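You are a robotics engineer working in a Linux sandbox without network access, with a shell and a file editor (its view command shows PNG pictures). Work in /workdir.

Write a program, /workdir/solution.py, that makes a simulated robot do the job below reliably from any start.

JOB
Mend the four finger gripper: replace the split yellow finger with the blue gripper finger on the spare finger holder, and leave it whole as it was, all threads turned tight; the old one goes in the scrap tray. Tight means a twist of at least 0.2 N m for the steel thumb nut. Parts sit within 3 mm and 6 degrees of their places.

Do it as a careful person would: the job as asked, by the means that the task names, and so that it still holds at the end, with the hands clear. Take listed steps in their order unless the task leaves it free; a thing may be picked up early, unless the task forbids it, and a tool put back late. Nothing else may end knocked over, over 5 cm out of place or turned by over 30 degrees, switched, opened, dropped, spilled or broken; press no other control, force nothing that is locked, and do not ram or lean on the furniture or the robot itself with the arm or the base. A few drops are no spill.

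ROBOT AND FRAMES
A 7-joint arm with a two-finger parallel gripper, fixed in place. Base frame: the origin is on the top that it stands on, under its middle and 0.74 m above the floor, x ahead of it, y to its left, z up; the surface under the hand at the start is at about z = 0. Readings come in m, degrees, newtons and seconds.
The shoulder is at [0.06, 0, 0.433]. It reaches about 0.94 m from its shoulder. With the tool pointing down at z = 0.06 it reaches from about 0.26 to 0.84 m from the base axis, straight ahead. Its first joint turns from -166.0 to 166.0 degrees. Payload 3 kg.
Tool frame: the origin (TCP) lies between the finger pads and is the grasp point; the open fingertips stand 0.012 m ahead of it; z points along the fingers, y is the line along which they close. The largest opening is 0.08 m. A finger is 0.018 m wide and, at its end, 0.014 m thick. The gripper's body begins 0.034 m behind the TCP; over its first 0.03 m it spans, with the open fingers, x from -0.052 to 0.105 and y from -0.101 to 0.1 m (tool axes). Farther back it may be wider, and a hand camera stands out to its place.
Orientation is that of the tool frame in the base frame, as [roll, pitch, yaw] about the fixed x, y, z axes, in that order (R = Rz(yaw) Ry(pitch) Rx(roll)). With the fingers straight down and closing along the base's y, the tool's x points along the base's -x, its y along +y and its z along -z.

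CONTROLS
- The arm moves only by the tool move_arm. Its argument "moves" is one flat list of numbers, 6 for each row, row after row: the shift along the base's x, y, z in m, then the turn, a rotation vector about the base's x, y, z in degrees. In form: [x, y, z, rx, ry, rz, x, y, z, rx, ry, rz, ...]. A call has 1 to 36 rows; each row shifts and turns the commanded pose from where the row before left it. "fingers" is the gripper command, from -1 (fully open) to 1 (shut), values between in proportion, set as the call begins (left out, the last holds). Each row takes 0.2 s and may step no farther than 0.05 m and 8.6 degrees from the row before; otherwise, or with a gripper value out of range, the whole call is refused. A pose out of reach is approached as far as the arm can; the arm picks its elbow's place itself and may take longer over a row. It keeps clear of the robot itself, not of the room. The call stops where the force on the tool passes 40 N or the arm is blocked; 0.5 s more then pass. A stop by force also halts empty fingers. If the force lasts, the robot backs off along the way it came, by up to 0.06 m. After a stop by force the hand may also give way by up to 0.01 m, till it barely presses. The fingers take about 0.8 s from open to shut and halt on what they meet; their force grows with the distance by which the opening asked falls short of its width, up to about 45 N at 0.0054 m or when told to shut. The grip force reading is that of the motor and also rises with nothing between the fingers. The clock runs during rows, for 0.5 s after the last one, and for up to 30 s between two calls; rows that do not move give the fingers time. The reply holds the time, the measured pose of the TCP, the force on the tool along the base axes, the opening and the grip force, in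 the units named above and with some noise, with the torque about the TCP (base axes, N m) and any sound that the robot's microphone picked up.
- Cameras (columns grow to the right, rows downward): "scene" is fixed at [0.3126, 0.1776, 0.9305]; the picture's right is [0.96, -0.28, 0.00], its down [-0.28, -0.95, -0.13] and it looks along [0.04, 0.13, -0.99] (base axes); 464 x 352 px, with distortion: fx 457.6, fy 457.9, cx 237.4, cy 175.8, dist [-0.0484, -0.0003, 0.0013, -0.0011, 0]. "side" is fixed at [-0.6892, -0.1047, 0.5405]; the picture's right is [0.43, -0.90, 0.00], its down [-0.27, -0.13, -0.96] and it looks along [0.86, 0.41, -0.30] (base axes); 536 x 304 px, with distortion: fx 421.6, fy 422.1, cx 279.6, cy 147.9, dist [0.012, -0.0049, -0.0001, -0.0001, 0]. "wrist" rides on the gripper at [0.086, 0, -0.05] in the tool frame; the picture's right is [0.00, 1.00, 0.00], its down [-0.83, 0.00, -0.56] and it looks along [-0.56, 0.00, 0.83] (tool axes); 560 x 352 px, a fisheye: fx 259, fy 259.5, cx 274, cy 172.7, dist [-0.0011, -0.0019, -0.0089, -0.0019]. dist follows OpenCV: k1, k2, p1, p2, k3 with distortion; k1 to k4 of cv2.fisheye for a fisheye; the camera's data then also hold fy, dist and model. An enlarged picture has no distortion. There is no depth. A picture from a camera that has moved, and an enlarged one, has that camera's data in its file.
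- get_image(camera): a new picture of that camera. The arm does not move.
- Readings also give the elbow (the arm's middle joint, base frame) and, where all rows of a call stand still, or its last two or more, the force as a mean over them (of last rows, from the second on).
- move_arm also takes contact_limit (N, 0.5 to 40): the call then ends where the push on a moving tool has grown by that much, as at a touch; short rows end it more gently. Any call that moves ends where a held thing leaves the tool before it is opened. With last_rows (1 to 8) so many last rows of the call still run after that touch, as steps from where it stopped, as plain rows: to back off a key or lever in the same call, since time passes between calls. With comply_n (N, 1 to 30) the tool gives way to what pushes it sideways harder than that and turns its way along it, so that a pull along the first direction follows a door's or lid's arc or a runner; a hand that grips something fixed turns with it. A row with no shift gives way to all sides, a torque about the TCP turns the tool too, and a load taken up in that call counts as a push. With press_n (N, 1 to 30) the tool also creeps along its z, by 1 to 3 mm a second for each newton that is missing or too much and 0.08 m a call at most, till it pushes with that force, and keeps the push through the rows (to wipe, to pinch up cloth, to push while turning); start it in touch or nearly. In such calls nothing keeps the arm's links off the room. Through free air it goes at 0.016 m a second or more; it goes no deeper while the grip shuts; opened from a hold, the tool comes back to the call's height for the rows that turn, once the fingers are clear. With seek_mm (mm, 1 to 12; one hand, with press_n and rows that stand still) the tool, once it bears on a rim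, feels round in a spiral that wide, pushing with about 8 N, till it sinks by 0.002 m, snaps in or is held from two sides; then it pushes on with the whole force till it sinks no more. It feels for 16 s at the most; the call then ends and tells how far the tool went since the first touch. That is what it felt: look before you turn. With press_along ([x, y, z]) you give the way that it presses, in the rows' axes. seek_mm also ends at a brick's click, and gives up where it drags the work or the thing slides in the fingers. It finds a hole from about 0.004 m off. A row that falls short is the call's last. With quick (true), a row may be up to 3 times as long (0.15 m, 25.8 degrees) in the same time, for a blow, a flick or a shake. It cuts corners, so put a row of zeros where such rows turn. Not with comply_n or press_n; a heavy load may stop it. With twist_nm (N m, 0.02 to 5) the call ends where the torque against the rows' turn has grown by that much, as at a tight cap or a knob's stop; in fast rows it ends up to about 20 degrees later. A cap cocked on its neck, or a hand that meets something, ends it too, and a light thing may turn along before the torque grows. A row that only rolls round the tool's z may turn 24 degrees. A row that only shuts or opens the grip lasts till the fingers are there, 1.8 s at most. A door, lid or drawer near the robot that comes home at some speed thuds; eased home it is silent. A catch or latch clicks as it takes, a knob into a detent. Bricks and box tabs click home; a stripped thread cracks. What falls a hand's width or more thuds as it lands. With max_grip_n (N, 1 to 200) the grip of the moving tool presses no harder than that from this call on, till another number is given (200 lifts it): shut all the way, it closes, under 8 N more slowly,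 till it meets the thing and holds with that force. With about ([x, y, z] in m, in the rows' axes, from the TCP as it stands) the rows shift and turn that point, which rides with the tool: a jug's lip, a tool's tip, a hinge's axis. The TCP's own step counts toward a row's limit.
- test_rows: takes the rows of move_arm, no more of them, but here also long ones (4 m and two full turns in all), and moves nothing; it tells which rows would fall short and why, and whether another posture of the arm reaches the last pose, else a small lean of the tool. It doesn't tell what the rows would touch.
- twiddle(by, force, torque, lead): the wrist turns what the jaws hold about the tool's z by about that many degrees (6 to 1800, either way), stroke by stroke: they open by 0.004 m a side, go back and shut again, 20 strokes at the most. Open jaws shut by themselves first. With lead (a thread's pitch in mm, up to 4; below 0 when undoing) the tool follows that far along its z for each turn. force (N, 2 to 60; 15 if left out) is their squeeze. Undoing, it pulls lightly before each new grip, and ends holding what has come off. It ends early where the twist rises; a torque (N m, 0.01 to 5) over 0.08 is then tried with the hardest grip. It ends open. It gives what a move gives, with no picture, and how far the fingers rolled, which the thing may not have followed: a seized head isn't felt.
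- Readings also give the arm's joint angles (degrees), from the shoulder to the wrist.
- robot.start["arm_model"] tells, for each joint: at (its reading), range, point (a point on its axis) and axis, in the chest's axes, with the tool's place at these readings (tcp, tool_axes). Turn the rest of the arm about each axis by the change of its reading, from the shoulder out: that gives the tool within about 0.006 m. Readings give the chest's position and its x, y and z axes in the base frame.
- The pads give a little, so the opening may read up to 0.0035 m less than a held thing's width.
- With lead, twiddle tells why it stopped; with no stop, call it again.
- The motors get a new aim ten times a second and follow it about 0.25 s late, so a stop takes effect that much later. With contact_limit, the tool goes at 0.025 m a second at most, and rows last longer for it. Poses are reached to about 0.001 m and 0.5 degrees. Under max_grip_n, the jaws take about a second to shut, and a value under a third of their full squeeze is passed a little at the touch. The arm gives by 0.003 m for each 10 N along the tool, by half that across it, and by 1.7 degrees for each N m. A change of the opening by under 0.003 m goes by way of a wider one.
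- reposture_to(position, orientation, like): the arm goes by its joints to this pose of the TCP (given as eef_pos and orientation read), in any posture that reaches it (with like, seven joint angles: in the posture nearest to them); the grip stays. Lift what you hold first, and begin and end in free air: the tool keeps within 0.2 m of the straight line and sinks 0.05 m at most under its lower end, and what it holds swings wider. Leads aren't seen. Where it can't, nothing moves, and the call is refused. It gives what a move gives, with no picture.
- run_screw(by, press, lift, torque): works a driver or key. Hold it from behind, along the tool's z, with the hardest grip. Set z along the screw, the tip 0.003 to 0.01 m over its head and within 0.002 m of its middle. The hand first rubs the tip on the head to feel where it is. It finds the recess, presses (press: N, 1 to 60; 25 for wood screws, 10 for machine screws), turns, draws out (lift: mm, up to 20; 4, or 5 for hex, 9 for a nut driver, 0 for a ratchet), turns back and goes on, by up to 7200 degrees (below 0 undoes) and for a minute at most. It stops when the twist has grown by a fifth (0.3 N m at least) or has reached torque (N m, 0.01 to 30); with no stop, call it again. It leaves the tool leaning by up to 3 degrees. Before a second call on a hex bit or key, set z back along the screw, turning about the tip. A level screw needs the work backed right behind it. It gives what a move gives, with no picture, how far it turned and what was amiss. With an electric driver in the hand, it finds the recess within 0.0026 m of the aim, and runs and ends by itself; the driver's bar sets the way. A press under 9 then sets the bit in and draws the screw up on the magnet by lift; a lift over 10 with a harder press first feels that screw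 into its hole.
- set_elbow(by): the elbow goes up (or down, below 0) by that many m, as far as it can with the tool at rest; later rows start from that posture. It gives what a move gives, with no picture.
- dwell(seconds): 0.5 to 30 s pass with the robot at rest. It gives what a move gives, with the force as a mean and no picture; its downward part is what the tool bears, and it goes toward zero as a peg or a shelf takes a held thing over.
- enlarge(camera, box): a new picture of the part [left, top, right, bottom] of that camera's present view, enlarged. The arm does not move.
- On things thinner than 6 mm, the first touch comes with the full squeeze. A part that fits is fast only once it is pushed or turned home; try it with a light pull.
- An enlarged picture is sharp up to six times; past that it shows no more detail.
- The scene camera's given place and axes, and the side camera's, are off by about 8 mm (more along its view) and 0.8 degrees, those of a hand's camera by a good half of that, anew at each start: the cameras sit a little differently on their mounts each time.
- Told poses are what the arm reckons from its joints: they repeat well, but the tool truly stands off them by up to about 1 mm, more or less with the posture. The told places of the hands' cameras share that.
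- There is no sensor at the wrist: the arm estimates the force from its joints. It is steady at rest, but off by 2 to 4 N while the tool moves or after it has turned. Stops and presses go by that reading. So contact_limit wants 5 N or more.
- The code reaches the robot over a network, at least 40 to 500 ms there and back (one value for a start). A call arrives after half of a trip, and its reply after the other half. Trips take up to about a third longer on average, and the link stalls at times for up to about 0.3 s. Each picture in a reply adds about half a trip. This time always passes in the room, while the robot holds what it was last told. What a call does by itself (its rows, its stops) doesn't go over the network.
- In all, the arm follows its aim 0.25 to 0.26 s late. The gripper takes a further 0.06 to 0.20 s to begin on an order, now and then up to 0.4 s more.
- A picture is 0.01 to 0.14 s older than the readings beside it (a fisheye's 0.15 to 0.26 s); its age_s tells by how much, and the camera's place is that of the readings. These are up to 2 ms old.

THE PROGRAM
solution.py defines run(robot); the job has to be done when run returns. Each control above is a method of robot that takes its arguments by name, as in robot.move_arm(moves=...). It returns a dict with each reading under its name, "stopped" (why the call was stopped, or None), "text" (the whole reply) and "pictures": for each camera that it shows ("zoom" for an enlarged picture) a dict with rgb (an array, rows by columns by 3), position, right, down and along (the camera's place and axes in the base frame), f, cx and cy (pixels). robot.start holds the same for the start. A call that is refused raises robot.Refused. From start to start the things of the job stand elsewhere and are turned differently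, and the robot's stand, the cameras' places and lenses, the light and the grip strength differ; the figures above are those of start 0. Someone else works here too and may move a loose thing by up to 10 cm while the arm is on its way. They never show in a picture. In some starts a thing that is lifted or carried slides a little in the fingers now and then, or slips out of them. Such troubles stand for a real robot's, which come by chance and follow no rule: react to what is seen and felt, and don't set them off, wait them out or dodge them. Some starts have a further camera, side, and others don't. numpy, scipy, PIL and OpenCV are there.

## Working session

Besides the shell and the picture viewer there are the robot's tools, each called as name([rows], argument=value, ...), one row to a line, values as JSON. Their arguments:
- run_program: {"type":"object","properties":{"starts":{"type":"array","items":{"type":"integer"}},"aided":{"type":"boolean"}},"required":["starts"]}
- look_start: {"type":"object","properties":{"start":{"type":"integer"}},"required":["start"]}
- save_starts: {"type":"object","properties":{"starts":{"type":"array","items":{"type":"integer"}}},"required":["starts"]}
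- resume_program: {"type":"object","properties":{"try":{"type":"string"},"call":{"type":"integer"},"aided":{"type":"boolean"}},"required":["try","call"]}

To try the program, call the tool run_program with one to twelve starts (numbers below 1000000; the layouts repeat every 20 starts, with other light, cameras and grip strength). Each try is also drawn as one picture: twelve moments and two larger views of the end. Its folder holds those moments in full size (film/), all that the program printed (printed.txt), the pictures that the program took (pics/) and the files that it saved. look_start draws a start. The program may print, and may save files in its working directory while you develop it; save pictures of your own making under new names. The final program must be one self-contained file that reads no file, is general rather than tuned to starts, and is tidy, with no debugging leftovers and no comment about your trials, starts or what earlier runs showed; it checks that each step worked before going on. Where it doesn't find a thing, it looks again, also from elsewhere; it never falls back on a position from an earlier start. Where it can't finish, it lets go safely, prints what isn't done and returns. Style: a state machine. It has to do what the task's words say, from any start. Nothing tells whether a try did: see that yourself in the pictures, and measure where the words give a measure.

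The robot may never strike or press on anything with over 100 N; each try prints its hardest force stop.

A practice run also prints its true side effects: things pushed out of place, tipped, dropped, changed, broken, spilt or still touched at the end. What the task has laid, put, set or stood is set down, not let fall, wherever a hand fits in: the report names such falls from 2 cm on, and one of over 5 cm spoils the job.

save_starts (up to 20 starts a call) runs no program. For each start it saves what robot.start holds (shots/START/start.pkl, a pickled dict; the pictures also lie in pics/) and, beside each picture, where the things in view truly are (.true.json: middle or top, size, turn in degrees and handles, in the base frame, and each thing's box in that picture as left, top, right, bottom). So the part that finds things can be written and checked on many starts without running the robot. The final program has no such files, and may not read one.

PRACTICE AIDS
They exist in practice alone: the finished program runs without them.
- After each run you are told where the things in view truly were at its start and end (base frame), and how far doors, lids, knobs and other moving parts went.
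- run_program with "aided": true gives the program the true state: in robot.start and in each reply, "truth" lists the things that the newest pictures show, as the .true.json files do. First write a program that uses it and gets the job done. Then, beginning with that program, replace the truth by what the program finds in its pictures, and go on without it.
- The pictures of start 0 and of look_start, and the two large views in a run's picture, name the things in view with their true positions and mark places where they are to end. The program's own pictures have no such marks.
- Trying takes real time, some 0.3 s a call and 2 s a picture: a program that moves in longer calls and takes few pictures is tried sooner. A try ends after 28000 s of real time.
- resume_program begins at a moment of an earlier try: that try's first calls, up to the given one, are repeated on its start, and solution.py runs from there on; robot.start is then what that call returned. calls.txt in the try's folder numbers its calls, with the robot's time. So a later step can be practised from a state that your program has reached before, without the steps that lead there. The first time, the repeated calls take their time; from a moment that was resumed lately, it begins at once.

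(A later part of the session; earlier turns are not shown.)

```bash
cd /workdir; cat src/20_kin.py src/50_parts.py src/70_plans.py; cat dev/shim.py
```

```text
# ---------------------------------------------------------------- arm model

LINK = 0.06


class Kinematics:
    """The arm's joints, for many postures at once."""

    def __init__(self, start):
        model, chest = start["arm_model"], np.array(start["chest position"])
        self.rest = np.array(model["at"])
        self.low, self.high = np.array(model["range"], float).T
        self.low[3] = max(self.low[3], 42)      # a straighter elbow leaves no reach in hand
        self.points = np.array(model["point"]) + chest
        self.axes = unit(np.array(model["axis"]))
        self.cross = np.array([np.cross(np.eye(3), axis) for axis in self.axes])
        self.tool = pose(np.array(model["tcp"]) + chest)
        self.tool[:3, :3] = Rotation.from_matrix(np.array(model["tool_axes"]).T).as_matrix()

    def forward(self, joints):
        """Tool poses, points on the joint axes, and the axes."""
        angles = np.radians(joints - self.rest)[:, :, None, None]
        turns = np.eye(3) + np.sin(angles) * self.cross + (1 - np.cos(angles)) * (self.cross @ self.cross)
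        frame = np.tile(np.eye(4), (len(joints), 1, 1))
        points, axes = [], []
        for i, point in enumerate(self.points):
            points.append(frame[:, :3, :3] @ point + frame[:, :3, 3])
            axes.append(frame[:, :3, :3] @ self.axes[i])
            frame[:, :3, :3] = frame[:, :3, :3] @ turns[:, i]
            frame[:, :3, 3] = points[-1] - frame[:, :3, :3] @ point
        return frame @ self.tool, np.stack(points, 1), np.stack(axes, 1)

    def links(self, joints):
        """Middles of balls, LINK in radius, that cover elbow, forearm and wrist."""
        _, points, axes = self.forward(joints)
        elbow, wrist, flange = points[:, 3], points[:, 4], points[:, 6]
        bulge = wrist + 0.075 * axes[:, 5]
        return np.stack([points[:, 2], elbow + 0.06 * axes[:, 3], elbow - 0.06 * axes[:, 3], wrist, bulge, bulge - 0.1 * axes[:, 4],
                         wrist - 0.2 * axes[:, 4] + 0.03 * axes[:, 5], flange - 0.11 * axes[:, 6]], 1)

    def tool_at(self, joints):
        return self.forward(joints[None])[0][0]

    def solve(self, joints, goal, rounds):
        """Go to `goal` by the least joint motion, as the robot does. Also tells which postures got there."""
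        for _ in range(rounds):
            tool, points, axes = self.forward(joints)
            turn = Rotation.from_matrix(goal[:3, :3] @ tool[:, :3, :3].transpose(0, 2, 1)).as_rotvec()
            error = np.hstack([goal[:3, 3] - tool[:, :3, 3], turn])
            columns = np.concatenate([np.cross(axes, tool[:, None, :3, 3] - points), axes], 2)
            gram = columns.transpose(0, 2, 1) @ columns + 1e-5 * np.eye(6)
            step = (columns @ np.linalg.solve(gram, error[:, :, None]))[:, :, 0]
            joints = joints + np.degrees(step * np.minimum(1, 0.4 / (np.abs(step).max(1, keepdims=True) + 1e-9)))
        return joints, np.abs(error).max(1) < 0.004

    def postures(self, goal):
        """A spread of all postures that reach `goal`."""
        random, middle = np.random.default_rng(0), (self.low + self.high) / 2
        joints = random.uniform(self.low, self.high, (250, 7))
        for rounds, copies, slack in ((25, 4, 40), (8, 4, 15), (8, 0, 0)):
            joints, reached = self.solve(joints, goal, rounds)
            joints = wrap(joints - middle) + middle
            joints = joints[reached & (self.margin(joints) > -slack)]
            joints = joints[np.unique(np.round(joints / (10 + slack)), axis=0, return_index=True)[1]]
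            joints = np.vstack([joints, *(random.normal(joints, slack) for _ in range(copies))])
        return joints

    def margin(self, joints):
        return np.minimum(joints - self.low, self.high - joints).min(1)


# ---------------------------------------------------------------- the parts

@dataclass(frozen=True, eq=False)
class Kind:
    shape: Shape
    colour: str
    rests: tuple            # ways in which it can lie, each with the turn about the vertical after which it looks the same
    holds: tuple = ()       # where to grip it: point, closing direction (None if round), width, cost
    entry: float = 0.0      # height over its seat at which it has to find its way in
    lean: float = 17.0      # of the hand that carries it
    rise: float = 0.0       # of the grasp point over the hold, for a grip with the jaws' tips
    squeeze: float = 30.0


ON_SIDE, OVERTURNED = pose(turn=(0, 90, 0)), pose(turn=(0, 180, 0))
FINGER_RESTS = ((SAME, 360), *((pose(turn=(0, 94, 0)) @ yawed(roll), 360) for roll in (0, 90, 180, 270)))
FINGER_HOLDS = (((-0.001, 0, 0.079), (1, 0, 0), 0.015, 0.0), ((-0.002, 0, 0.079), (0, 1, 0), 0.018, 1.0))
BLUE_FINGER = Kind(FINGER, "blue", FINGER_RESTS, FINGER_HOLDS, 0.006, lean=10.0)
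YELLOW_FINGER = Kind(FINGER, "yellow", FINGER_RESTS, FINGER_HOLDS, 0.006, lean=10.0)
RETAINER = Kind(PLATE, "plain", ((SAME, 180),), tuple(((x, 0, 0), (0, 1, 0), 0.034, 0.0) for x in (-0.064, 0.064)),
                0.092, lean=7.0, squeeze=200.0)
RED_SPACER = Kind(SPACER, "red", ((SAME, 0), (ON_SIDE, 180)), (((0, 0, 0), None, 0.02, 0.0),), 0.023, lean=17.0, rise=0.0095)
THUMB_NUT = Kind(NUT, "plain", ((SAME, 0), (ON_SIDE, 360), (OVERTURNED, 0)), (((0, 0, 0.002), None, 0.0256, 0.0),), 0.013,
                 lean=14.0, rise=0.008, squeeze=200.0)
SCRAP_TRAY = Kind(TRAY, "red", ((SAME, 180),))


@dataclass(eq=False)
class Part:
    name: str
    kind: Kind
    layer: int = 0              # parts of a higher layer hold those of a lower one down
    seat: np.ndarray = None     # its place on the gripper
    place: np.ndarray = None    # where it was last known to be
    lost: bool = False          # it is not there any more, or, if held, it sits in the jaws in an unknown way
    threaded: bool = False
    tight: bool = False
    tries: int = 0

    @property
    def shape(self):
        return self.kind.shape

    @property
    def round(self):
        return self.kind.rests[0][1] == 0

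    @property
    def mounted(self):
        """On the gripper, at its seat or on the way to it."""
        if self.place is None or self.seat is None:
            return False
        return apart(self.place, self.seat) < 0.015 and self.place[2, 3] > self.seat[2, 3] - 0.005 and tilt_of(self.place) < 35

    @property
    def seated(self):
        shift, turn = difference(self.seat, self.place)
        return np.abs(shift).max() < 0.0025 and tilt_of(self.place) < 5 and (self.round or abs(turn[2]) < 5)


# ---------------------------------------------------------------- choosing grips and places

SLACK = 0.014     # by how much the jaws open wider than a part
SWEEP = 34.0      # degrees that the hand turns a nut to either side


def tip_depth(lean):
    """How far the jaws reach below the grasp point."""
    return 0.012 * np.cos(np.radians(lean)) + 0.009 * abs(np.sin(np.radians(lean)))


class Planner:
    """Lists ways to grip a part and to put it down, each with a cost, the cheapest first."""

    def __init__(self, pilot, eyes, tray):
        self.pilot, self.eyes, self.tray = pilot, eyes, tray
        self.kept = None        # place on the table that is kept free for the plate

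    def keep_room_for(self, plate):
        for _, tool, width in self.grips(plate, False):
            grasp = inverse(tool) @ plate.place
            for _, place in islice(self.on_table(plate, tool, grasp, width), 20):
                put = place @ inverse(grasp)
                if len(self.pilot.postures_for(raised(put, 0.12), [put])):
                    self.kept = place
                    return

    def inward(self, part):
        """The hand's yaw at a stud: with the camera over the gripper, the palm leans clear of its fingers."""
        return heading(self.eyes.base[:3, 3] - part.seat[:3, 3])

    def above(self, tool, load, least):
        """The pose over `tool`, at least `least` higher, at which hand and load are above all loose parts."""
        lowest = min(points[:, 2].min() for points in self.pilot.hand(tool, 0))
        if load:
            sag = DROOP * apart(tool, tool @ load[1]) * 1.5
            least, lowest = least + sag, min(lowest, load[0].shape.bottom(tool @ load[1]) - sag)
        return raised(tool, max(least, LOW + 0.004 - lowest))

    def sweep(self, part, tool):
        """The poses that the hand goes through if it turns the part here."""
        at_stud = part.kind is THUMB_NUT and apart(tool, part.seat) < 0.015
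        return [tool, spun(tool, SWEEP), spun(tool, -SWEEP), tool] if at_stud else [tool]

    def tightness(self, part, tool, width, *but):
        """The tightest of the hand's poses when it works on the part here; None if there is no room."""
        if part is self.pilot.held:
            tool = raised(tool, 0.003)      # if it has slid in the jaws, they may touch down just before it does
        tight = self.pilot.tightness(tool, width + SLACK, *but)
        for step in along(self.sweep(part, tool)[:3], 1, 5) if tight is not None else ():
            if self.pilot.gap(self.pilot.hand(step, 0)[0], *but) < 0.0035:
                return None
        return tight

    def grips(self, part, to_turn_over):
        """Cost, tool pose and width of each free grip on the part."""
        place, options = part.place, []
        cloud = apply(place, part.shape.cloud(0.005))
        usual = self.inward(part) if part.round else heading(SHOULDER - place[:2, 3])
        for point, closing, width, cost in part.kind.holds:
            centre = apply(place, point)
            bottom = cloud[np.linalg.norm(cloud[:, :2] - centre[:2], axis=1) < 0.02, 2].min()
            if closing is None and abs(place[2, 2]) > 0.8:
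                yaws = usual + np.arange(0, 360, 180 if part.mounted else 22.5)
            else:
                line = unit(np.cross(place[:3, 2], UP)) if closing is None else place[:3, :3] @ closing
                yaws = heading(line) + np.array((90, -90) if abs(line[2]) < 0.4 else ())
            for yaw, lean in product(yaws, (-26, -15, 35, 46) if to_turn_over else (part.kind.lean, part.kind.lean + 10, 38, 0, -part.kind.lean)):
                tool = hand_pose((*centre[:2], max(centre[2] + part.kind.rise * (not to_turn_over), bottom + 0.0012 + tip_depth(lean))), yaw, lean)
                behind = not to_turn_over and (part.shape.middle(place) - centre)[:2] @ tool[:2, 0] < -0.03
                awkward = 0 if to_turn_over else abs(abs(lean) - part.kind.lean) / 15 + 0.5 * (lean < 0) + 2 * behind
                options.append((cost + awkward + abs(wrap(yaw - usual)) / 120, tool, width))
        for cost, tool, width in sorted(options, key=HEAD):
            tight = self.tightness(part, tool, width, part if to_turn_over else None)
            if tight is not None and len(self.pilot.postures_for(self.above(tool, None, 0.05), self.sweep(part, tool))):
                yield cost + tight, tool, width

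    def with_room(self, part, grasp, width, options, gap):
        """Those of the options (cost, place) at which the part keeps `gap` from other things and the hand has room."""
        for cost, place in sorted(options, key=HEAD):
            if gap and self.pilot.gap(apply(raised(place, 0.005), part.shape.cloud(0.005)), part) < gap:
                continue
            if (tight := self.tightness(part, place @ inverse(grasp), width, part)) is not None:
                yield cost + tight, place

    def on_seat(self, part, tool, grasp, width):
        if tilt_of(tool @ grasp) > 30:
            return []
        options = [(0.0, part.seat)]
        if part.round:
            turn = self.inward(part) - heading((part.seat @ inverse(grasp))[:3, 0])
            options = [(extra / 180, spun(part.seat, turn + extra)) for extra in (0, 180)]
        return self.with_room(part, grasp, width, options, 0)

    def in_tray(self, part, tool, grasp, width):
        options, held = [], tool @ grasp
        for spin in range(-180, 180, 30):
            place = spun(levelled(held) if tilt_of(held) < 30 else held, spin)
            place = pose(self.tray.place[:3, 3] - part.shape.middle(place)) @ place
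            options.append((abs(spin) / 90, raised(place, TRAY_FLOOR - part.shape.bottom(place))))
        return self.with_room(part, grasp, width, options, 0.004)

    def on_table(self, part, tool, grasp, width):
        """Places on the bare table near by. A part that lies wrongly comes to rest one quarter turn nearer to upright."""
        held = tool @ grasp
        rest = self.turned_over(part, tool, grasp, width) if tilt_of(held) > 30 else levelled(held)
        if rest is None:
            return []
        if tilt_of(held) <= 30:
            rest = raised(rest, -part.shape.bottom(rest))
        steps = np.arange(-0.4, 0.41, 0.02)
        spots = apply(self.eyes.base, [(x, y, 0) for x in steps for y in steps])
        costs = 7 * np.linalg.norm(spots[:, :2] - held[:2, 3], axis=1)
        costs += 12 * np.maximum(0, 0.12 - np.linalg.norm(spots - self.tray.place[:3, 3], axis=1))
        if part.shape is FINGER:
            costs += 30 * np.maximum(0, 0.18 - np.linalg.norm(spots - self.eyes.base[:3, 3], axis=1))
        if part.kind is not RETAINER:
            costs += 8 * np.maximum(0, apply(inverse(self.pilot.leaflet), spots)[:, 1] - 0.12)      # away from the table's edge
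            if self.kept is not None:
                beside = (np.abs(apply(inverse(self.kept), spots)[:, :2]) - (0.102, 0.045)).max(1)
                costs += np.interp(beside, (0.035, 0.04, 0.1), (5, 1, 0))
        options = []
        for spin in (0, 30, -30, 60, -60, 90, -90):
            place = pose((*-rest[:2, 3], 0)) @ spun(rest, spin)
            room = self.eyes.map.room(apply(place, part.shape.vertices[::3]) + spots[:, None]).min(1)
            reach = np.linalg.norm(spots[:, :2] + (place @ inverse(grasp))[:2, 3] - SHOULDER, axis=1)
            total = costs + abs(spin) / 90 + 30 * np.maximum(0, 0.05 - room) + 15 * np.maximum(0, np.abs(reach - 0.5) - 0.12)
            options += [(total[i], pose(spots[i]) @ place) for i in np.flatnonzero((room > 0.012) & (np.abs(reach - 0.52) < 0.24))]
        return self.with_room(part, grasp, width, options, 0.02)

    def turned_over(self, part, tool, grasp, width):
        """The pose just over the table from which the part, let go, settles a quarter turn nearer to upright."""
        wanted = 90 if tilt_of(tool @ grasp) > 135 else 0
        lean = np.degrees(np.arctan2(tool[2, 0], -tool[2, 2]))
        options = []
        for new_lean in range(-60, 81, 2):
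            turned = tool @ pose(turn=(0, new_lean - lean, 0))
            short = abs(tilt_of(turned @ grasp) - wanted)
            palm, tips = self.pilot.hand(turned, width + SLACK)
            bottom = part.shape.bottom(turned @ grasp)
            floor = min(bottom, palm[:, 2].min() - 0.0035, tips[:, 2].min() - 0.001)
            if short < (3 if part.shape is FINGER else 20 if wanted == 0 else 14) and bottom - floor < 0.007:
                options.append((short + 1500 * (bottom - floor), raised(turned @ grasp, -floor)))
        return min(options, key=HEAD, default=(0, None))[1]


# ======== development shim
import pickle, time, base64, traceback, sys
np.set_printoptions(precision=4,suppress=True,linewidth=200)
class Proxy:
    def __init__(s,r): s.__dict__.update(r=r,n=0,t=0,last=None,pic=0,truth={},log=open('moves.txt','w'))
    def __getattr__(s,k):
        a=getattr(s.r,k)
        if k in('start','Refused'): return a
        def f(**kw):
            r=a(**kw); s.__dict__['n']+=1
            for t in r.get('truth') or []: pass
            if r.get('truth'): s.__dict__['truth']=r['truth']
            if 't' in r and 'eef_pos' in r:
                s.__dict__['t']=r['t']; s.__dict__['last']=r
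                snd=[x for x in r['text'].split('\n') if 'sound' in x or 'hear' in x or 'micro' in x]
                print(s.n,r['t'],k,len(kw.get('moves',[]))//6,{a:b for a,b in kw.items() if a not in('moves','like')},r['eef_pos'],r['orientation'],'F',r['wrist_force'],'T',r['ft_torque'],'op',r['opening'],r['grasp_force'],'j',r['joint angles'],(r['stopped'] or '')[:70],snd or '',file=s.log,flush=True)
                if snd: print('   sound',s.n,snd)
            return r
        return f
def mm(x): return np.round(np.asarray(x)*1000,1)
def show(P): return '%s yaw %.1f tilt %.1f'%(mm(P[:3,3]),heading(P[:3,0]),tilt_of(P))
PX=None; SAVE=[]
_look=Arm.look
def look(self,*a,**k):
    v=_look(self,*a,**k); v.tool=self.tool; v.n=PX.n; v.opening=self.opening
    if KEEP: pickle.dump(dict(v.__dict__,screens=None),open('v%04d.pkl'%PX.n,'wb'))
    return v
Arm.look=look
_fit=fit
def fit(parts,place,views,doubt,screens=(),camera_doubt=(0,0)):
    P,q=_fit(parts,place,views,doubt,screens,camera_doubt); who=sys._getframe(1).f_code.co_name
    if who!='recognise':
        c=parts[0][1][:3,3] if who=='locate_in_hand' else np.zeros(3)
        quiet=who=='locate_in_hand' and sys._getframe(3).f_code.co_name=='slide' and q>0.7 and np.linalg.norm(apply(P,c)-c)<0.001
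        print('   fit',who,[v.n for v in views],'q %.2f'%q,mm(apply(P,c)-apply(place,c)),np.round(difference(place,P)[1],1),file=PX.log if quiet else sys.stdout)
    return P,q
_rec=Eyes.recognise
def rec(self,part,point,views):
    q,P=_rec(self,part,point,views); print('   recognise',part.name,[v.n for v in views],mm(point),'%.2f'%q,P is not None and show(P)); return q,P
Eyes.recognise=rec
_rep=Arm.reposture
def rep(self,goal,j):
    r=_rep(self,goal,j); print('   reposture',j.round(),r); return r
Arm.reposture=rep
_feel=Arm.feel
def feel(self,z,stride,limit=6.0):
    r=_feel(self,z,stride,limit)
    if not r: print('   touch',PX.n,'at',mm(self.tool[:3,3]),'for',mm(z),sys._getframe(1).f_code.co_name)
    return r
Arm.feel=feel
_stroke=Job.stroke
def stroke(self,m,way,**k):
    r=_stroke(self,m,way,**k)
    if r or k.get('swing',9)<5: print('%s%.2f'%('S' if r else '-',k['twist_nm']),end=' ')
    return r
Job.stroke=stroke
def snapshot(job,name):
    def enc(o):
        if isinstance(o,Shape): return ('G',next(k for k,v in globals().items() if v is o))
        if isinstance(o,Kind): return ('G',next(k for k,v in globals().items() if v is o))
        if isinstance(o,(list,tuple)): return ('L' if isinstance(o,list) else 'T',[enc(x) for x in o])
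        if isinstance(o,Proxy): return ('R',)
        if isinstance(o,View): return ('V',None)
        if isinstance(o,TableMap): return ('M',o.base,o.votes.astype(np.float16))
        if isinstance(o,(Job,Arm,Pilot,Eyes,Planner,Part,Kinematics)):
            if id(o) in seen: return ('S',id(o))
            seen.add(id(o)); return ('O',type(o).__name__,id(o),{k:enc(v) for k,v in o.__dict__.items() if k!='views'})
        if isinstance(o,dict) and 'rgb' in o: return ('V',dict(o,rgb=np.zeros(o['rgb'].shape[:2]+(1,),bool)))
        return ('V',o)
    seen=set(); import zlib; open('s%04d_%s.snap'%(PX.n,name),'wb').write(zlib.compress(pickle.dumps(enc(job))))
def restore(data):
    import zlib; made={}
    def dec(e):
        k=e[0]
        if k=='G': return globals()[e[1]]
        if k in'LT': return (list if k=='L' else tuple)(dec(x) for x in e[1])
        if k=='R': return PX
        if k=='V': return e[1]
        if k=='M': m=TableMap(e[1]); m.votes=e[2].astype(float); return m
        if k=='S': return made[e[1]]
        o=object.__new__(globals()[e[1]]); made[e[2]]=o
        for a,b in e[3].items(): o.__dict__[a]=dec(b)
        return o
    j=dec(pickle.loads(zlib.decompress(data))); j.views=[]; return j
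class Halt(Exception): pass
def traced(name):
    f=getattr(Job,name)
    def g(self):
        snapshot(self,name)
        p=self.part
        if name not in('choose',): print('[%d t%.0f cpu%.0f] %s %s'%(PX.n,PX.t,time.process_time(),name,(p.name if p and name not in('search','inspect','finish') else '')), ('-> '+show(self.target)) if name in('set_down','insert') else '')
        if HALT(self,name): raise Halt()
        return f(self)
    g.__name__=name; setattr(Job,name,g)
for n in 'survey choose search reach loosen lift carry set_down insert tighten release recover inspect finish give_up'.split(): traced(n)
def run(robot):
    global PX
    PX=Proxy(robot)
    try:
        if SNAP:
            job=restore(base64.b64decode(SNAP)); job.setbacks=0; PX.__dict__['n']=SNAP_N; PATCH(job); job.run(getattr(job,SNAP_STATE))
        else:
            job=Job(PX); job.run(job.survey)
    except Halt: print('halted')
    except Exception: traceback.print_exc(file=sys.stdout)
KEEP=True; SNAP=None
HALT=lambda job,name: False
PATCH=lambda job: None
```

```bash
cd /workdir; cat src/65_eyes.py; ls runs/042_start104 | head -30; sed -n 1,5p runs/042_start104/calls.txt; grep -c reposture runs/042_start104/calls.txt
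```

```text
# ---------------------------------------------------------------- seeing the parts

class Eyes:
    """Keeps the places of the parts up to date, with the wrist camera."""

    def __init__(self, arm, pilot):
        self.arm, self.pilot = arm, pilot
        self.base = self.table_shade = self.map = None

    def overview(self, point, turn=0.0):
        """A wide view from high above the point, or from the nearest place that the arm reaches."""
        outward = point[:2] - SHOULDER
        point = np.r_[SHOULDER + unit(outward) * np.clip(np.linalg.norm(outward), 0.33, 0.62), 0]
        self.pilot.go([(abs(extra) / 90, self.arm.facing(point, heading(-outward) + turn + extra, 25, 0.45), ())
                       for extra in (0, 40, -40, 90, -90, 180)])
        return self.arm.look()

    def find_base(self):
        """Rough pose of the gripper and its split finger's slot, as the wrist camera sees them from above."""
        robot = self.arm.robot
        views = [View(picture) for picture in robot.start["pictures"].values()]
        for azimuth in (0, 60, -60, 120, -120, None):
            score, base, _ = max(map(find_gripper, views), key=HEAD)
            if score > 0.55:
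                view = self.overview(base[:3, 3])
                score, base, split = find_gripper(view)
                if score > 0.7:
                    return base, split, view
            if azimuth is not None:
                views = [self.overview(apply(yawed(azimuth), (0.5, 0, 0))), View(robot.get_image(camera="scene")["pictures"]["scene"])]
        raise Trouble("the gripper to be mended is nowhere to be seen")

    def map_bench(self, base, first):
        """Finds the table's shade, its bare places and the leaflet."""
        views = [first] + [self.overview(apply(base, (x, y, 0)), turn) for x, y, turn in
                           ((0.16, 0.08, -25), (0.1, -0.05, 20), (-0.12, -0.04, 0), (-0.1, 0.1, -25))]
        ring = apply(base, level(np.vstack([circle(radius, count=90) for radius in (0.12, 0.14, 0.16)]), 0))
        shades = np.vstack([sample(view.shades, view.project(ring)) for view in views])
        company = (np.linalg.norm(shades[:, None] - shades[None], axis=2) < 0.04)
        self.table_shade = np.median(shades[company[company.sum(1).argmax()]], 0)
        self.map = TableMap(base)
        for view in views:
            self.map.add(view, colours(view, self.table_shade)["table"])
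        self.pilot.leaflet = self.map.leaflet()
        return views

    def calibrate(self, base, group):
        """Exact pose of the gripper, and with it the true mount of the wrist camera, from views of the group all round."""
        views, centre = [], apply(base, (0, 0, 0.08))
        for lean in (35, 0, 20, 5):
            self.pilot.go_to_see(centre, 0.22, (lean,), views)
            views.append(self.arm.look())
        for doubt, camera_doubt in (((0.008, 0.008, 0.002, 0, 0, 4), (0.005, 0.8)), ((0.002, 0.002, 0.001, 0, 0, 1), (0.002, 0.4))):
            base, support = fit(group, base, views, doubt, camera_doubt=camera_doubt)
        if support < 0.55:
            raise Trouble("the gripper does not look as it should")
        self.arm.mount = inverse(self.arm.tool) @ views[-1].frame
        self.base = base

    def riders(self, view):
        """The jaws and what they hold."""
        return view.screens + ([(self.pilot.held.shape, self.arm.tool @ self.pilot.grasp)] if self.pilot.held else [])

    def matcher(self, view, part):
        """The part's colour in the view, leaving out where something else may hide it or be taken for it."""
        masks, scale = colours(view, self.table_shade), view.scale(self.base[:3, 3] + BODY_Z * UP)
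        known = [other for other in self.pilot.parts if other is not part and other is not self.pilot.held and not other.lost]
        alike = [(other.shape, other.place) for other in known if other.shape in (part.shape, FINGER)
                 or other.kind.colour == part.kind.colour and other.kind is not RETAINER]
        colour, skip = masks[part.kind.colour], view.paint(alike + self.riders(view), 1 + 0.002 * scale)
        if part.kind.colour == "blue":
            skip |= view.paint([(PORT, self.base)], 2)
        if part.kind.colour == "plain":
            plate = view.paint([(PLATE, other.place) for other in known if other.kind is RETAINER])
            skip |= (view.paint([(BODY, self.base)], 2) | ~self.map.top(view)) & ~plate
            skip |= grown(plate, 2) & grown(~plate, 2) | grown(masks["red"], 2) & ~masks["red"]
            colour = np.where(plate, (colour | masks["table"]) & highlights(view, 0.035 * scale), colour)
        return Match(view, part.shape, colour, skip)

    def watch(self, view):
        """Marks those loose parts as lost in whose place the view shows bare table. True if all are still there."""
        table = colours(view, self.table_shade)["table"] & ~view.paint(self.riders(view), 3)
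        self.map.add(view, table)
        for part in self.pilot.parts:
            if not part.lost and part is not self.pilot.held and part.shape.bottom(part.place) < 0.02:
                if view.shows(view.project(part.shape.middle(part.place)), 10):
                    inside = ~grown(~view.paint(coloured(part.shape, part.place)), 2)
                    part.lost = inside.sum() > 20 and table[inside].mean() > 0.35
        return not self.pilot.missing()

    def resting(self, part, pixels):
        """All poses in which the part could rest with its middle at these pixels, each in its view."""
        places = []
        for support, (rest, period) in product((0.0, TRAY_FLOOR, 0.008, BODY_Z, 0.08), part.kind.rests):
            height = support + part.shape.middle(rest)[2] - part.shape.bottom(rest)
            middle = np.mean([view.spot(pixel, height) for view, pixel in pixels], 0)
            if abs(self.support_under(part, middle) - support) < 0.002 and STAND.gap(middle[None]) > 0:
                turned = [yawed(yaw) @ rest for yaw in np.arange(0, max(period, 1), 15)]
                places += [pose(middle - part.shape.middle(rest)) @ rest for rest in turned]
        return places

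    def support_under(self, part, point):
        """Height of what lies beneath the point."""
        tops = [0.0]
        for shape, place in self.pilot.things(part):
            top = {BODY: BODY_Z, PLATE: 0.004, TRAY: TRAY_FLOOR}.get(shape)
            if top and shape.gap(np.r_[apply(inverse(place), point)[:2], top - 0.001][None]) < 0:
                tops.append(place[2, 3] + top)
        return max(tops)

    def sightings(self, view, part):
        """Points at which the view shows a patch like the part, the likeliest first."""
        match, found = self.matcher(view, part), []
        mask = ndimage.binary_opening(match.colour & match.judged) & view.shows(np.dstack(np.indices(view.size[::-1])[::-1]))
        for pixel, area in blobs(mask, 12)[:30]:
            point = view.spot(pixel, 0.02)
            size = np.sqrt(area) / view.scale(point) / np.linalg.norm(np.subtract(*part.shape.extent))
            if 0.12 < size < 1 and np.linalg.norm(point[:2] - SHOULDER) < 0.85 and apply(inverse(self.pilot.leaflet), point)[1] > -0.01:
                score, place = max(((match(place), place) for place in self.resting(part, [(view, pixel)])), key=HEAD, default=(0, None))
                if score > 0.25:
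                    found.append(((0 if part.place is None else apart(place, part.place)) - score, part.shape.middle(place)))
        return [point for _, point in sorted(found, key=HEAD)]

    def examine(self, part, point):
        """Looks at the point from two sides. True if the part lies there, in whatever way; its place is then known."""
        size, views = np.linalg.norm(np.subtract(*part.shape.extent)) / 2, []
        for _ in range(2):
            self.pilot.go_to_see(point, 0.17 + size, (0, 20), views, part)
            views.append(self.arm.look(point[None], 1.2 * size + 0.025))
        score, place = self.recognise(part, point, views)
        if score > 1.0:
            part.place, part.lost = place, False
        return not part.lost

    def guesses(self, part, point, matches):
        """Poses that the part may have near the point: resting in any way on its patch, or on the way to its seat."""
        pixels = []
        for match in matches:
            patches = blobs(ndimage.binary_opening(match.colour & match.judged, iterations=2), 30)[:4]
            if patches:
                near = match.view.project(point)
                pixels.append((match.view, max(patches, key=lambda patch: np.sqrt(patch[1]) - np.linalg.norm(patch[0] - near))[0]))
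        guesses = self.resting(part, pixels) if pixels else []
        if part.seat is not None and np.linalg.norm(point[:2] - part.seat[:2, 3]) < 0.04:
            for rise, pitch in product(np.arange(0, part.kind.entry, 0.005), (0,) if part.round else (0, -6, 6, -12, 12)):
                guesses.append(raised(part.seat, rise) @ pose(turn=(0, pitch, 0)))
        return guesses

    def recognise(self, part, point, views):
        """Score (up to 2) and pose of the best match of the part's colour and edges in the views."""
        matches = [self.matcher(view, part) for view in views]

        def colour_score(place):
            return np.mean([match(place) for match in matches])

        scored = sorted(((colour_score(place), place) for place in self.guesses(part, point, matches)), key=lambda entry: -entry[0])
        scored = [(score, place) for score, place in scored if score > max(0.15, scored[0][0] - 0.35)]
        stances = [[place for _, place in scored if round(tilt_of(place) / 90) == stance][:7] for stance in range(3)]
        best = (0.0, None)
        for place in sum(stances, []):
            place = climb(colour_score, place, 0.003, 0)[1]
            loose = 6 if part.shape.bottom(place) > 0.02 else 1.5
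            place, support = fit([(part.shape, SAME)], place, views, (0.003, 0.003, 0.0005 * loose, loose, loose, 9), self.pilot.things(part))
            best = max(best, (support + colour_score(place), place), key=HEAD)
        return best

    def confirm(self, part, views=None):
        """Checks a part near its known place, by a close look unless views are given. True if it is there; the place is then corrected."""
        views = views or [self.arm.look(apply(part.place, part.shape.vertices), 0.015)]
        doubt = (0.003, 0.003, 0, 0, 0, 4)
        if part.mounted:
            doubt = (0.0005, 0.0005, 0.003, 0.3, 0.3, 0) if part.round else (0.001, 0.001, 0.002, 1, 1, 2)
        place, support = fit([(part.shape, SAME)], part.place, views, doubt, self.pilot.things(part))
        match = max(self.matcher(view, part)(place) for view in views)
        part.lost = support < 0.35 or support + match < 0.9
        if not part.lost:
            part.place = place
            if part.mounted and part.seated and abs(place[2, 3] - part.seat[2, 3]) < 0.0018:
                part.place = pose(views[0].spot(views[0].project(place[:3, 3]), part.seat[2, 3]) - place[:3, 3]) @ levelled(place)
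        return not part.lost

    def look_at_hand(self, *places):
        """A close look at the held part, and at these other places for it."""
        outlines = [apply(place, self.pilot.held.shape.vertices) for place in (self.arm.tool @ self.pilot.grasp, *places)]
        return self.arm.look(np.vstack(outlines), 0.012)

    def locate_in_hand(self, view):
        """The pose of the held part in the jaws."""
        part, grasp, tool = self.pilot.held, self.pilot.grasp, self.arm.tool
        screens = [(shape, inverse(tool) @ place) for shape, place in self.pilot.things()]
        for doubt, enough in (((0.002, 0.0007, 0.002, 1.5, 4, 2), 0.6), ((0.005, 0.001, 0.006, 3, 14, 4), 0.45)):
            shift, support = fit([(part.shape, grasp)], SAME, [view.relative_to(tool)], doubt, screens)
            if support > enough:
                slide, turn = difference(grasp, shift @ grasp)
                return pose(slide) @ grasp if part.round and np.linalg.norm(turn) < 3.5 else shift @ grasp
        part.lost = True
        raise Trouble(f"the {part.name} does not sit in the jaws as it should")

    def moved_in_hand(self):
        """Whether the held part has slid or turned in the jaws; its pose there is then corrected."""
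        grasp = self.locate_in_hand(self.look_at_hand())
        slide, turn = difference(self.pilot.grasp, grasp)
        if moved := np.linalg.norm(slide) > 0.0015 or np.linalg.norm(turn) > 1.3:
            self.pilot.grasp = grasp
        return moved

    def seat_offset(self, view):
        """By how much this view shows the held part's seat off its known place."""
        part, things = self.pilot.held, self.pilot.things()
        guides = (BODY,) if part.shape is FINGER else (STUD, PLATE)
        group = [(shape, inverse(part.seat) @ place) for shape, place in things if shape in guides]
        screens = [(shape, place) for shape, place in things if shape not in guides] + self.riders(view)
        seat, support = fit(group, part.seat, [view], (0.002, 0.002, 0.0007, 0, 0, 0.7), screens)
        if support < 0.4:
            raise Trouble(f"the seat of the {part.name} does not look as it should")
        return (seat - part.seat)[:3, 3] * (1, 1, 0)
calls.txt
film
film.png
moves.txt
pics
printed.txt
s0000_survey.snap
s0027_choose.snap
s0027_search.snap
s0034_choose.snap
s0034_search.snap
s0040_choose.snap
s0040_reach.snap
s0047_loosen.snap
s0116_lift.snap
s0119_carry.snap
s0122_set_down.snap
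s0127_release.snap
s0132_choose.snap
s0132_reach.snap
s0143_loosen.snap
s0216_lift.snap
s0219_carry.snap
s0228_set_down.snap
s0233_release.snap
s0238_choose.snap
s0238_reach.snap
s0245_lift.snap
s0248_carry.snap
s0251_set_down.snap
1 4.3 s move_arm
2 5.6 s dwell
3 6.0 s get_image
4 10.1 s move_arm
5 11.4 s dwell
26
```

View /workdir/runs/042_start104/film.png

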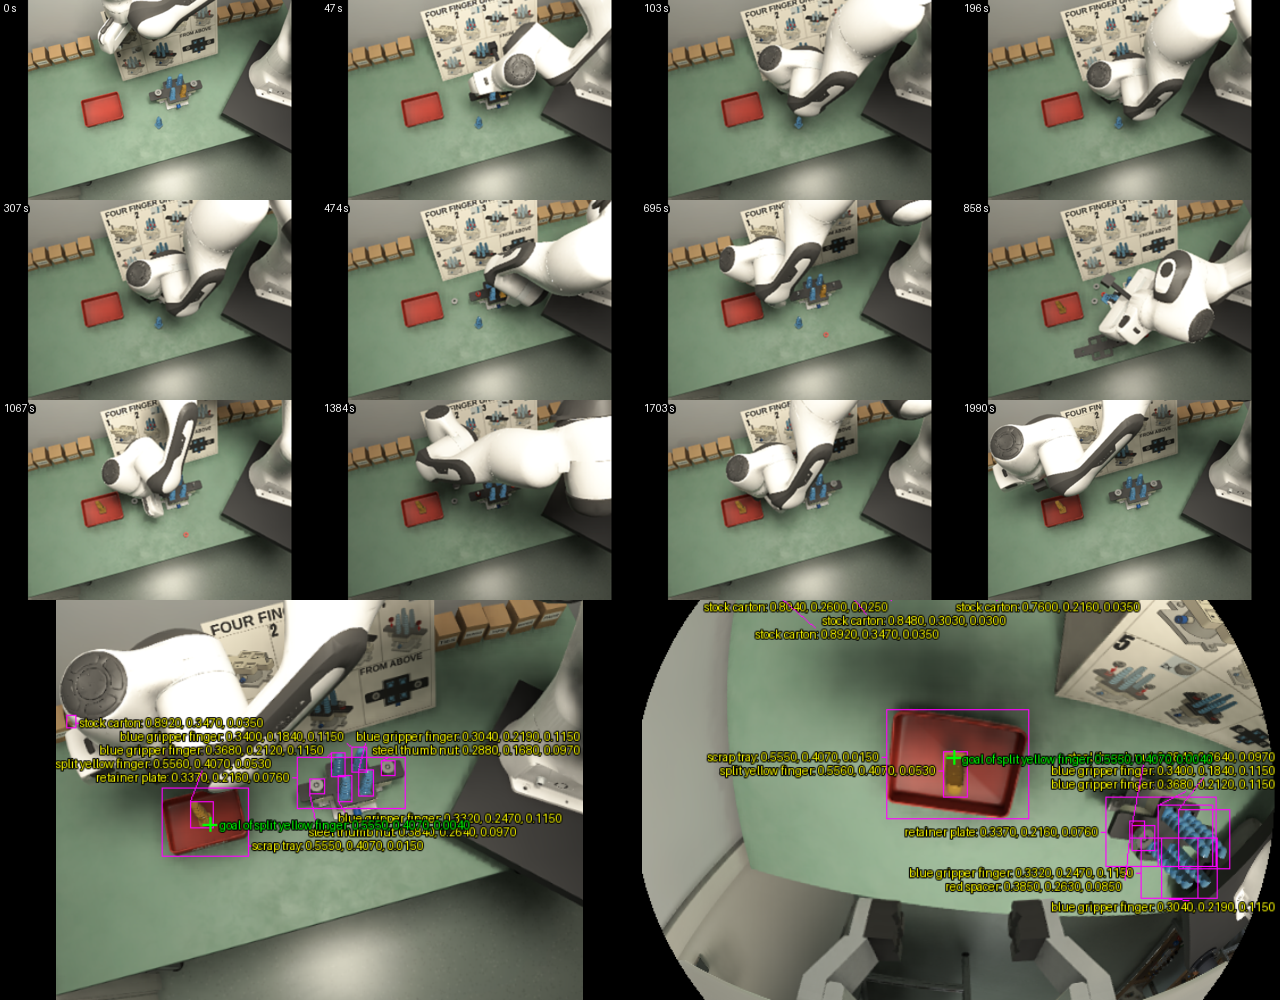

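```bash
cd /workdir; grep -v -E '^   (fit|recog)' runs/042_start104/printed.txt | awk '/False$/{n++; if(n<=2)print; next} {if(n>2)print "   ... "n" refusals"; n=0; print}' | cut -c1-150 | head -150
```

```text
[0 t0 cpu0] survey  
[27 t53 cpu3] search  
[34 t77 cpu5] search  
[40 t91 cpu6] reach far thumb nut 
[47 t106 cpu7] loosen far thumb nut 
[116 t307 cpu9] lift far thumb nut 
[119 t311 cpu9] carry far thumb nut 
[122 t316 cpu9] set_down far thumb nut -> [463.8 314.3   7.2] yaw 44.8 tilt 0.0
   touch 127 at [464.7 315.2  18.4] for 10.6 set_down
[127 t325 cpu9] release far thumb nut 
[132 t332 cpu9] reach near thumb nut 
   reposture [ 57.   0. -19. 131.  -1.  55. -39.] True
   reposture [ 73. -31. -33. 161. 121. -14.  77.] True
   reposture [ 97.  -2. -43. 166. 114.  -4.  75.] True
[143 t354 cpu12] loosen near thumb nut 
[216 t565 cpu13] lift near thumb nut 
[219 t569 cpu13] carry near thumb nut 
   reposture [ 94. -39. -56. 156. 108. -22.  55.] False
   reposture [ 95. -46. -58. 162.  87.  -8.  53.] True
   reposture [ 64.  -1. -46. 138.  60.  56.  32.] True
   reposture [ 75.  29. -46. 129.  50.  47.  33.] True
[228 t585 cpu15] set_down near thumb nut -> [491.8 257.6   7.2] yaw 104.7 tilt 0.0
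   touch 233 at [492.1 256.8  16.7] for 9.3 set_down
[233 t594 cpu15] release near thumb nut 
[238 t601 cpu15] reach near spacer 
[245 t619 cpu18] lift near spacer 
[248 t625 cpu18] carry near spacer 
[251 t632 cpu20] set_down near spacer -> [223.5 329.7   4.7] yaw 44.7 tilt 0.0
   touch 256 at [224.  330.1  17.4] for 10.1 set_down
[256 t642 cpu20] release near spacer 
[261 t649 cpu20] reach far spacer 
[269 t669 cpu23] lift far spacer 
[272 t675 cpu23] carry far spacer 
[275 t680 cpu23] set_down far spacer -> [449.4 271.9   4.7] yaw 44.7 tilt 0.0
   touch 280 at [450.1 272.1  18.3] for 11.7 set_down
[280 t689 cpu23] release far spacer 
[285 t696 cpu23] reach retainer plate 
[292 t709 cpu24] lift retainer plate 
[329 t752 cpu26] carry retainer plate 
[330 t759 cpu26] set_down retainer plate -> [351.4 456.3   3.7] yaw 45.0 tilt 0.0
   touch 336 at [396.4 501.1  14.6] for 7.5 set_down
[336 t769 cpu26] release retainer plate 
[341 t776 cpu26] reach split yellow finger 
[348 t792 cpu27] lift split yellow finger 
[351 t797 cpu27] carry split yellow finger 
[355 t805 cpu28] set_down split yellow finger -> [556.2 407.7   4. ] yaw 134.6 tilt 0.0
   touch 360 at [556.6 407.5  82.9] for 75.2 set_down
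[360 t815 cpu28] release split yellow finger 
[365 t822 cpu28] reach spare blue finger 
   reposture [ 32.  22.   5. 104.   6.  54.  -8.] True
   reposture [  3. -14.  67. 147. -64.  55. -50.] True
   reposture [ -4.  22.  54. 145. -75.  37. -50.] True
[379 t845 cpu30] lift spare blue finger 
[382 t850 cpu30] carry spare blue finger 
   reposture [ -2. -22.  62. 154. -58.  28. -65.] True
   reposture [   1.  -23.   34.  152. -152.  -23.  -53.] False
   reposture [   1.  -32.   39.  158. -151.  -13.  -41.] False
   ... 8 refusals
   reposture [ -61.   36.   85.  152. -117.  -13.  -64.] True
   reposture [ -49.    1.   76.  157. -134.   -6.  -63.] True
[396 t880 cpu32] insert spare blue finger -> [304.2 219.6  65.7] yaw 134.7 tilt 0.0
   touch 406 at [304.8 218.5 145.6] for 141.5 slide
   touch 407 at [304.8 218.5 145.5] for 139.6 insert
[407 t896 cpu32] release spare blue finger 
[412 t902 cpu32] reach retainer plate 
[423 t926 cpu34] lift retainer plate 
[426 t931 cpu34] carry retainer plate 
[427 t937 cpu34] insert retainer plate -> [335.7 216.4  75.7] yaw 44.7 tilt 0.0
   touch 494 at [382.2 262.4  85.8] for 83.3 slide
   touch 497 at [382.3 262.3  85.7] for 79.7 insert
[497 t1022 cpu36] release retainer plate 
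[502 t1029 cpu36] reach far spacer 
[512 t1045 cpu37] lift far spacer 
[515 t1050 cpu37] carry far spacer 
[516 t1054 cpu37] insert far spacer -> [384.3 263.8  84.7] yaw 44.6 tilt 0.0
   touch 528 at [385.2 264.6  95.9] for 90.0 insert
[528 t1073 cpu38] release far spacer 
[533 t1079 cpu38] reach near spacer 
[543 t1100 cpu39] lift near spacer 
[546 t1105 cpu39] carry near spacer 
[547 t1111 cpu39] insert near spacer -> [287.7 168.1  84.7] yaw 67.1 tilt 0.0
   touch 557 at [287.9 166.8 103.2] for 99.3 slide
   touch 561 at [287.5 166.8  95.3] for 89.4 insert
[561 t1132 cpu40] release near spacer 
[566 t1138 cpu40] reach near thumb nut 
   reposture [ -65.   36.   89.  146. -156.  -26.  -60.] True
   reposture [-111.   -7.  126.  130.   59.   70.   28.] True
   reposture [-94. -38. 122. 129.  62.  53.  30.] True
[580 t1167 cpu43] lift near thumb nut 
[583 t1171 cpu43] carry near thumb nut 
   reposture [-109.   -7.  124.  130.   59.   71.   29.] True
   reposture [ 85. -32. -50. 157. 127.  -6.  68.] False
   reposture [ 69. -27. -30. 159. 129. -11.  69.] False
   ... 24 refusals
   reposture [ 85.  30. -72. 123.  74.  84.  26.] True
   reposture [ 95.  49. -68. 128.  71.  63.  26.] True
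[615 t1232 cpu49] set_down near thumb nut -> [491.8 257.6   7.2] yaw 104.2 tilt 0.0
   touch 620 at [492.2 257.   17.3] for 9.7 set_down
[620 t1242 cpu49] release near thumb nut 
[625 t1248 cpu50] reach near thumb nut 
[635 t1265 cpu51] lift near thumb nut 
[638 t1269 cpu51] carry near thumb nut 
   reposture [ 88.  39. -81. 116.  58. 103.  29.] True
   reposture [ 92. -32. -51. 155. 136.  -7.  67.] False
   reposture [106. -42. -67. 152. 136. -10.  69.] False
   ... 9 refusals
[652 t1297 cpu55] set_down near thumb nut -> [491.8 257.6   7.2] yaw 103.8 tilt 0.0
   touch 657 at [492.4 256.7  17. ] for 9.5 set_down
[657 t1306 cpu55] release near thumb nut 
[662 t1313 cpu55] reach near thumb nut 
[672 t1329 cpu56] lift near thumb nut 
[675 t1333 cpu56] carry near thumb nut 
   reposture [ 95.  10. -78. 134.  67.  59.  26.] True
   reposture [ 85. -32. -50. 158. 126.  -6.  69.] False
   reposture [ 99. -44. -57. 159. 109. -16.  69.] False
   ... 13 refusals
[693 t1369 cpu60] set_down near thumb nut -> [491.8 257.6   7.2] yaw 104.0 tilt 0.0
   touch 698 at [492.  256.7  17.5] for 10.0 set_down
[698 t1378 cpu60] release near thumb nut 
[703 t1385 cpu60] reach near thumb nut 
[713 t1401 cpu62] lift near thumb nut 
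[716 t1406 cpu62] carry near thumb nut 
   reposture [ 87.  37. -79. 117.  57. 101.  30.] True
   reposture [ 99. -30. -45. 157. 115. -25.  67.] False
   reposture [102. -30. -48. 157. 115. -25.  67.] False
   ... 6 refusals
   reposture [141.  30. -81. 157. 120. -26.  74.] True
   reposture [136.   4. -80. 166. 117.   1.  75.] True
[728 t1432 cpu64] insert near thumb nut -> [287.7 168.1  97.2] yaw 14.0 tilt 0.0
   touch 736 at [286.7 164.7 123.9] for 119.5 slide
   touch 740 at [286.5 166.4 118.2] for 116.0 slide
   touch 741 at [286.5 166.4 118.2] for 112.2 insert
[741 t1450 cpu65] tighten near thumb nut 
tighten: stopped in row 1: the force on the tool passed its limit at 40 N (the readings are from after the stop); the commanded pose is now the measur
[794 t1605 cpu66] recover near thumb nut 
[796 t1612 cpu66] reach near thumb nut 
[803 t1624 cpu67] tighten near thumb nut 
S0.45 S0.45 S0.45 [825 t1683 cpu67] release near thumb nut 
[830 t1689 cpu67] reach far thumb nut 
   reposture [141.  34. -86. 157. 108. -11.  67.] True
   reposture [ 47.  14.  -6. 114.  -2.  77. -20.] True
   reposture [ 36.  24.   3. 125. -11.  44. -19.] True
[844 t1715 cpu70] lift far thumb nut 
[847 t1719 cpu70] carry far thumb nut 
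[848 t1724 cpu70] insert far thumb nut -> [384.3 263.8  97.2] yaw 21.7 tilt 0.0
   touch 858 at [385.3 265.2 114.4] for 109.2 insert
[858 t1738 cpu71] tighten far thumb nut 
S0.45 -0.45 -0.45 S0.45 S0.45 S0.45 [929 t1960 cpu71] release far thumb nut 
[934 t1967 cpu72] inspect  
[944 t1987 cpu72] finish  
```

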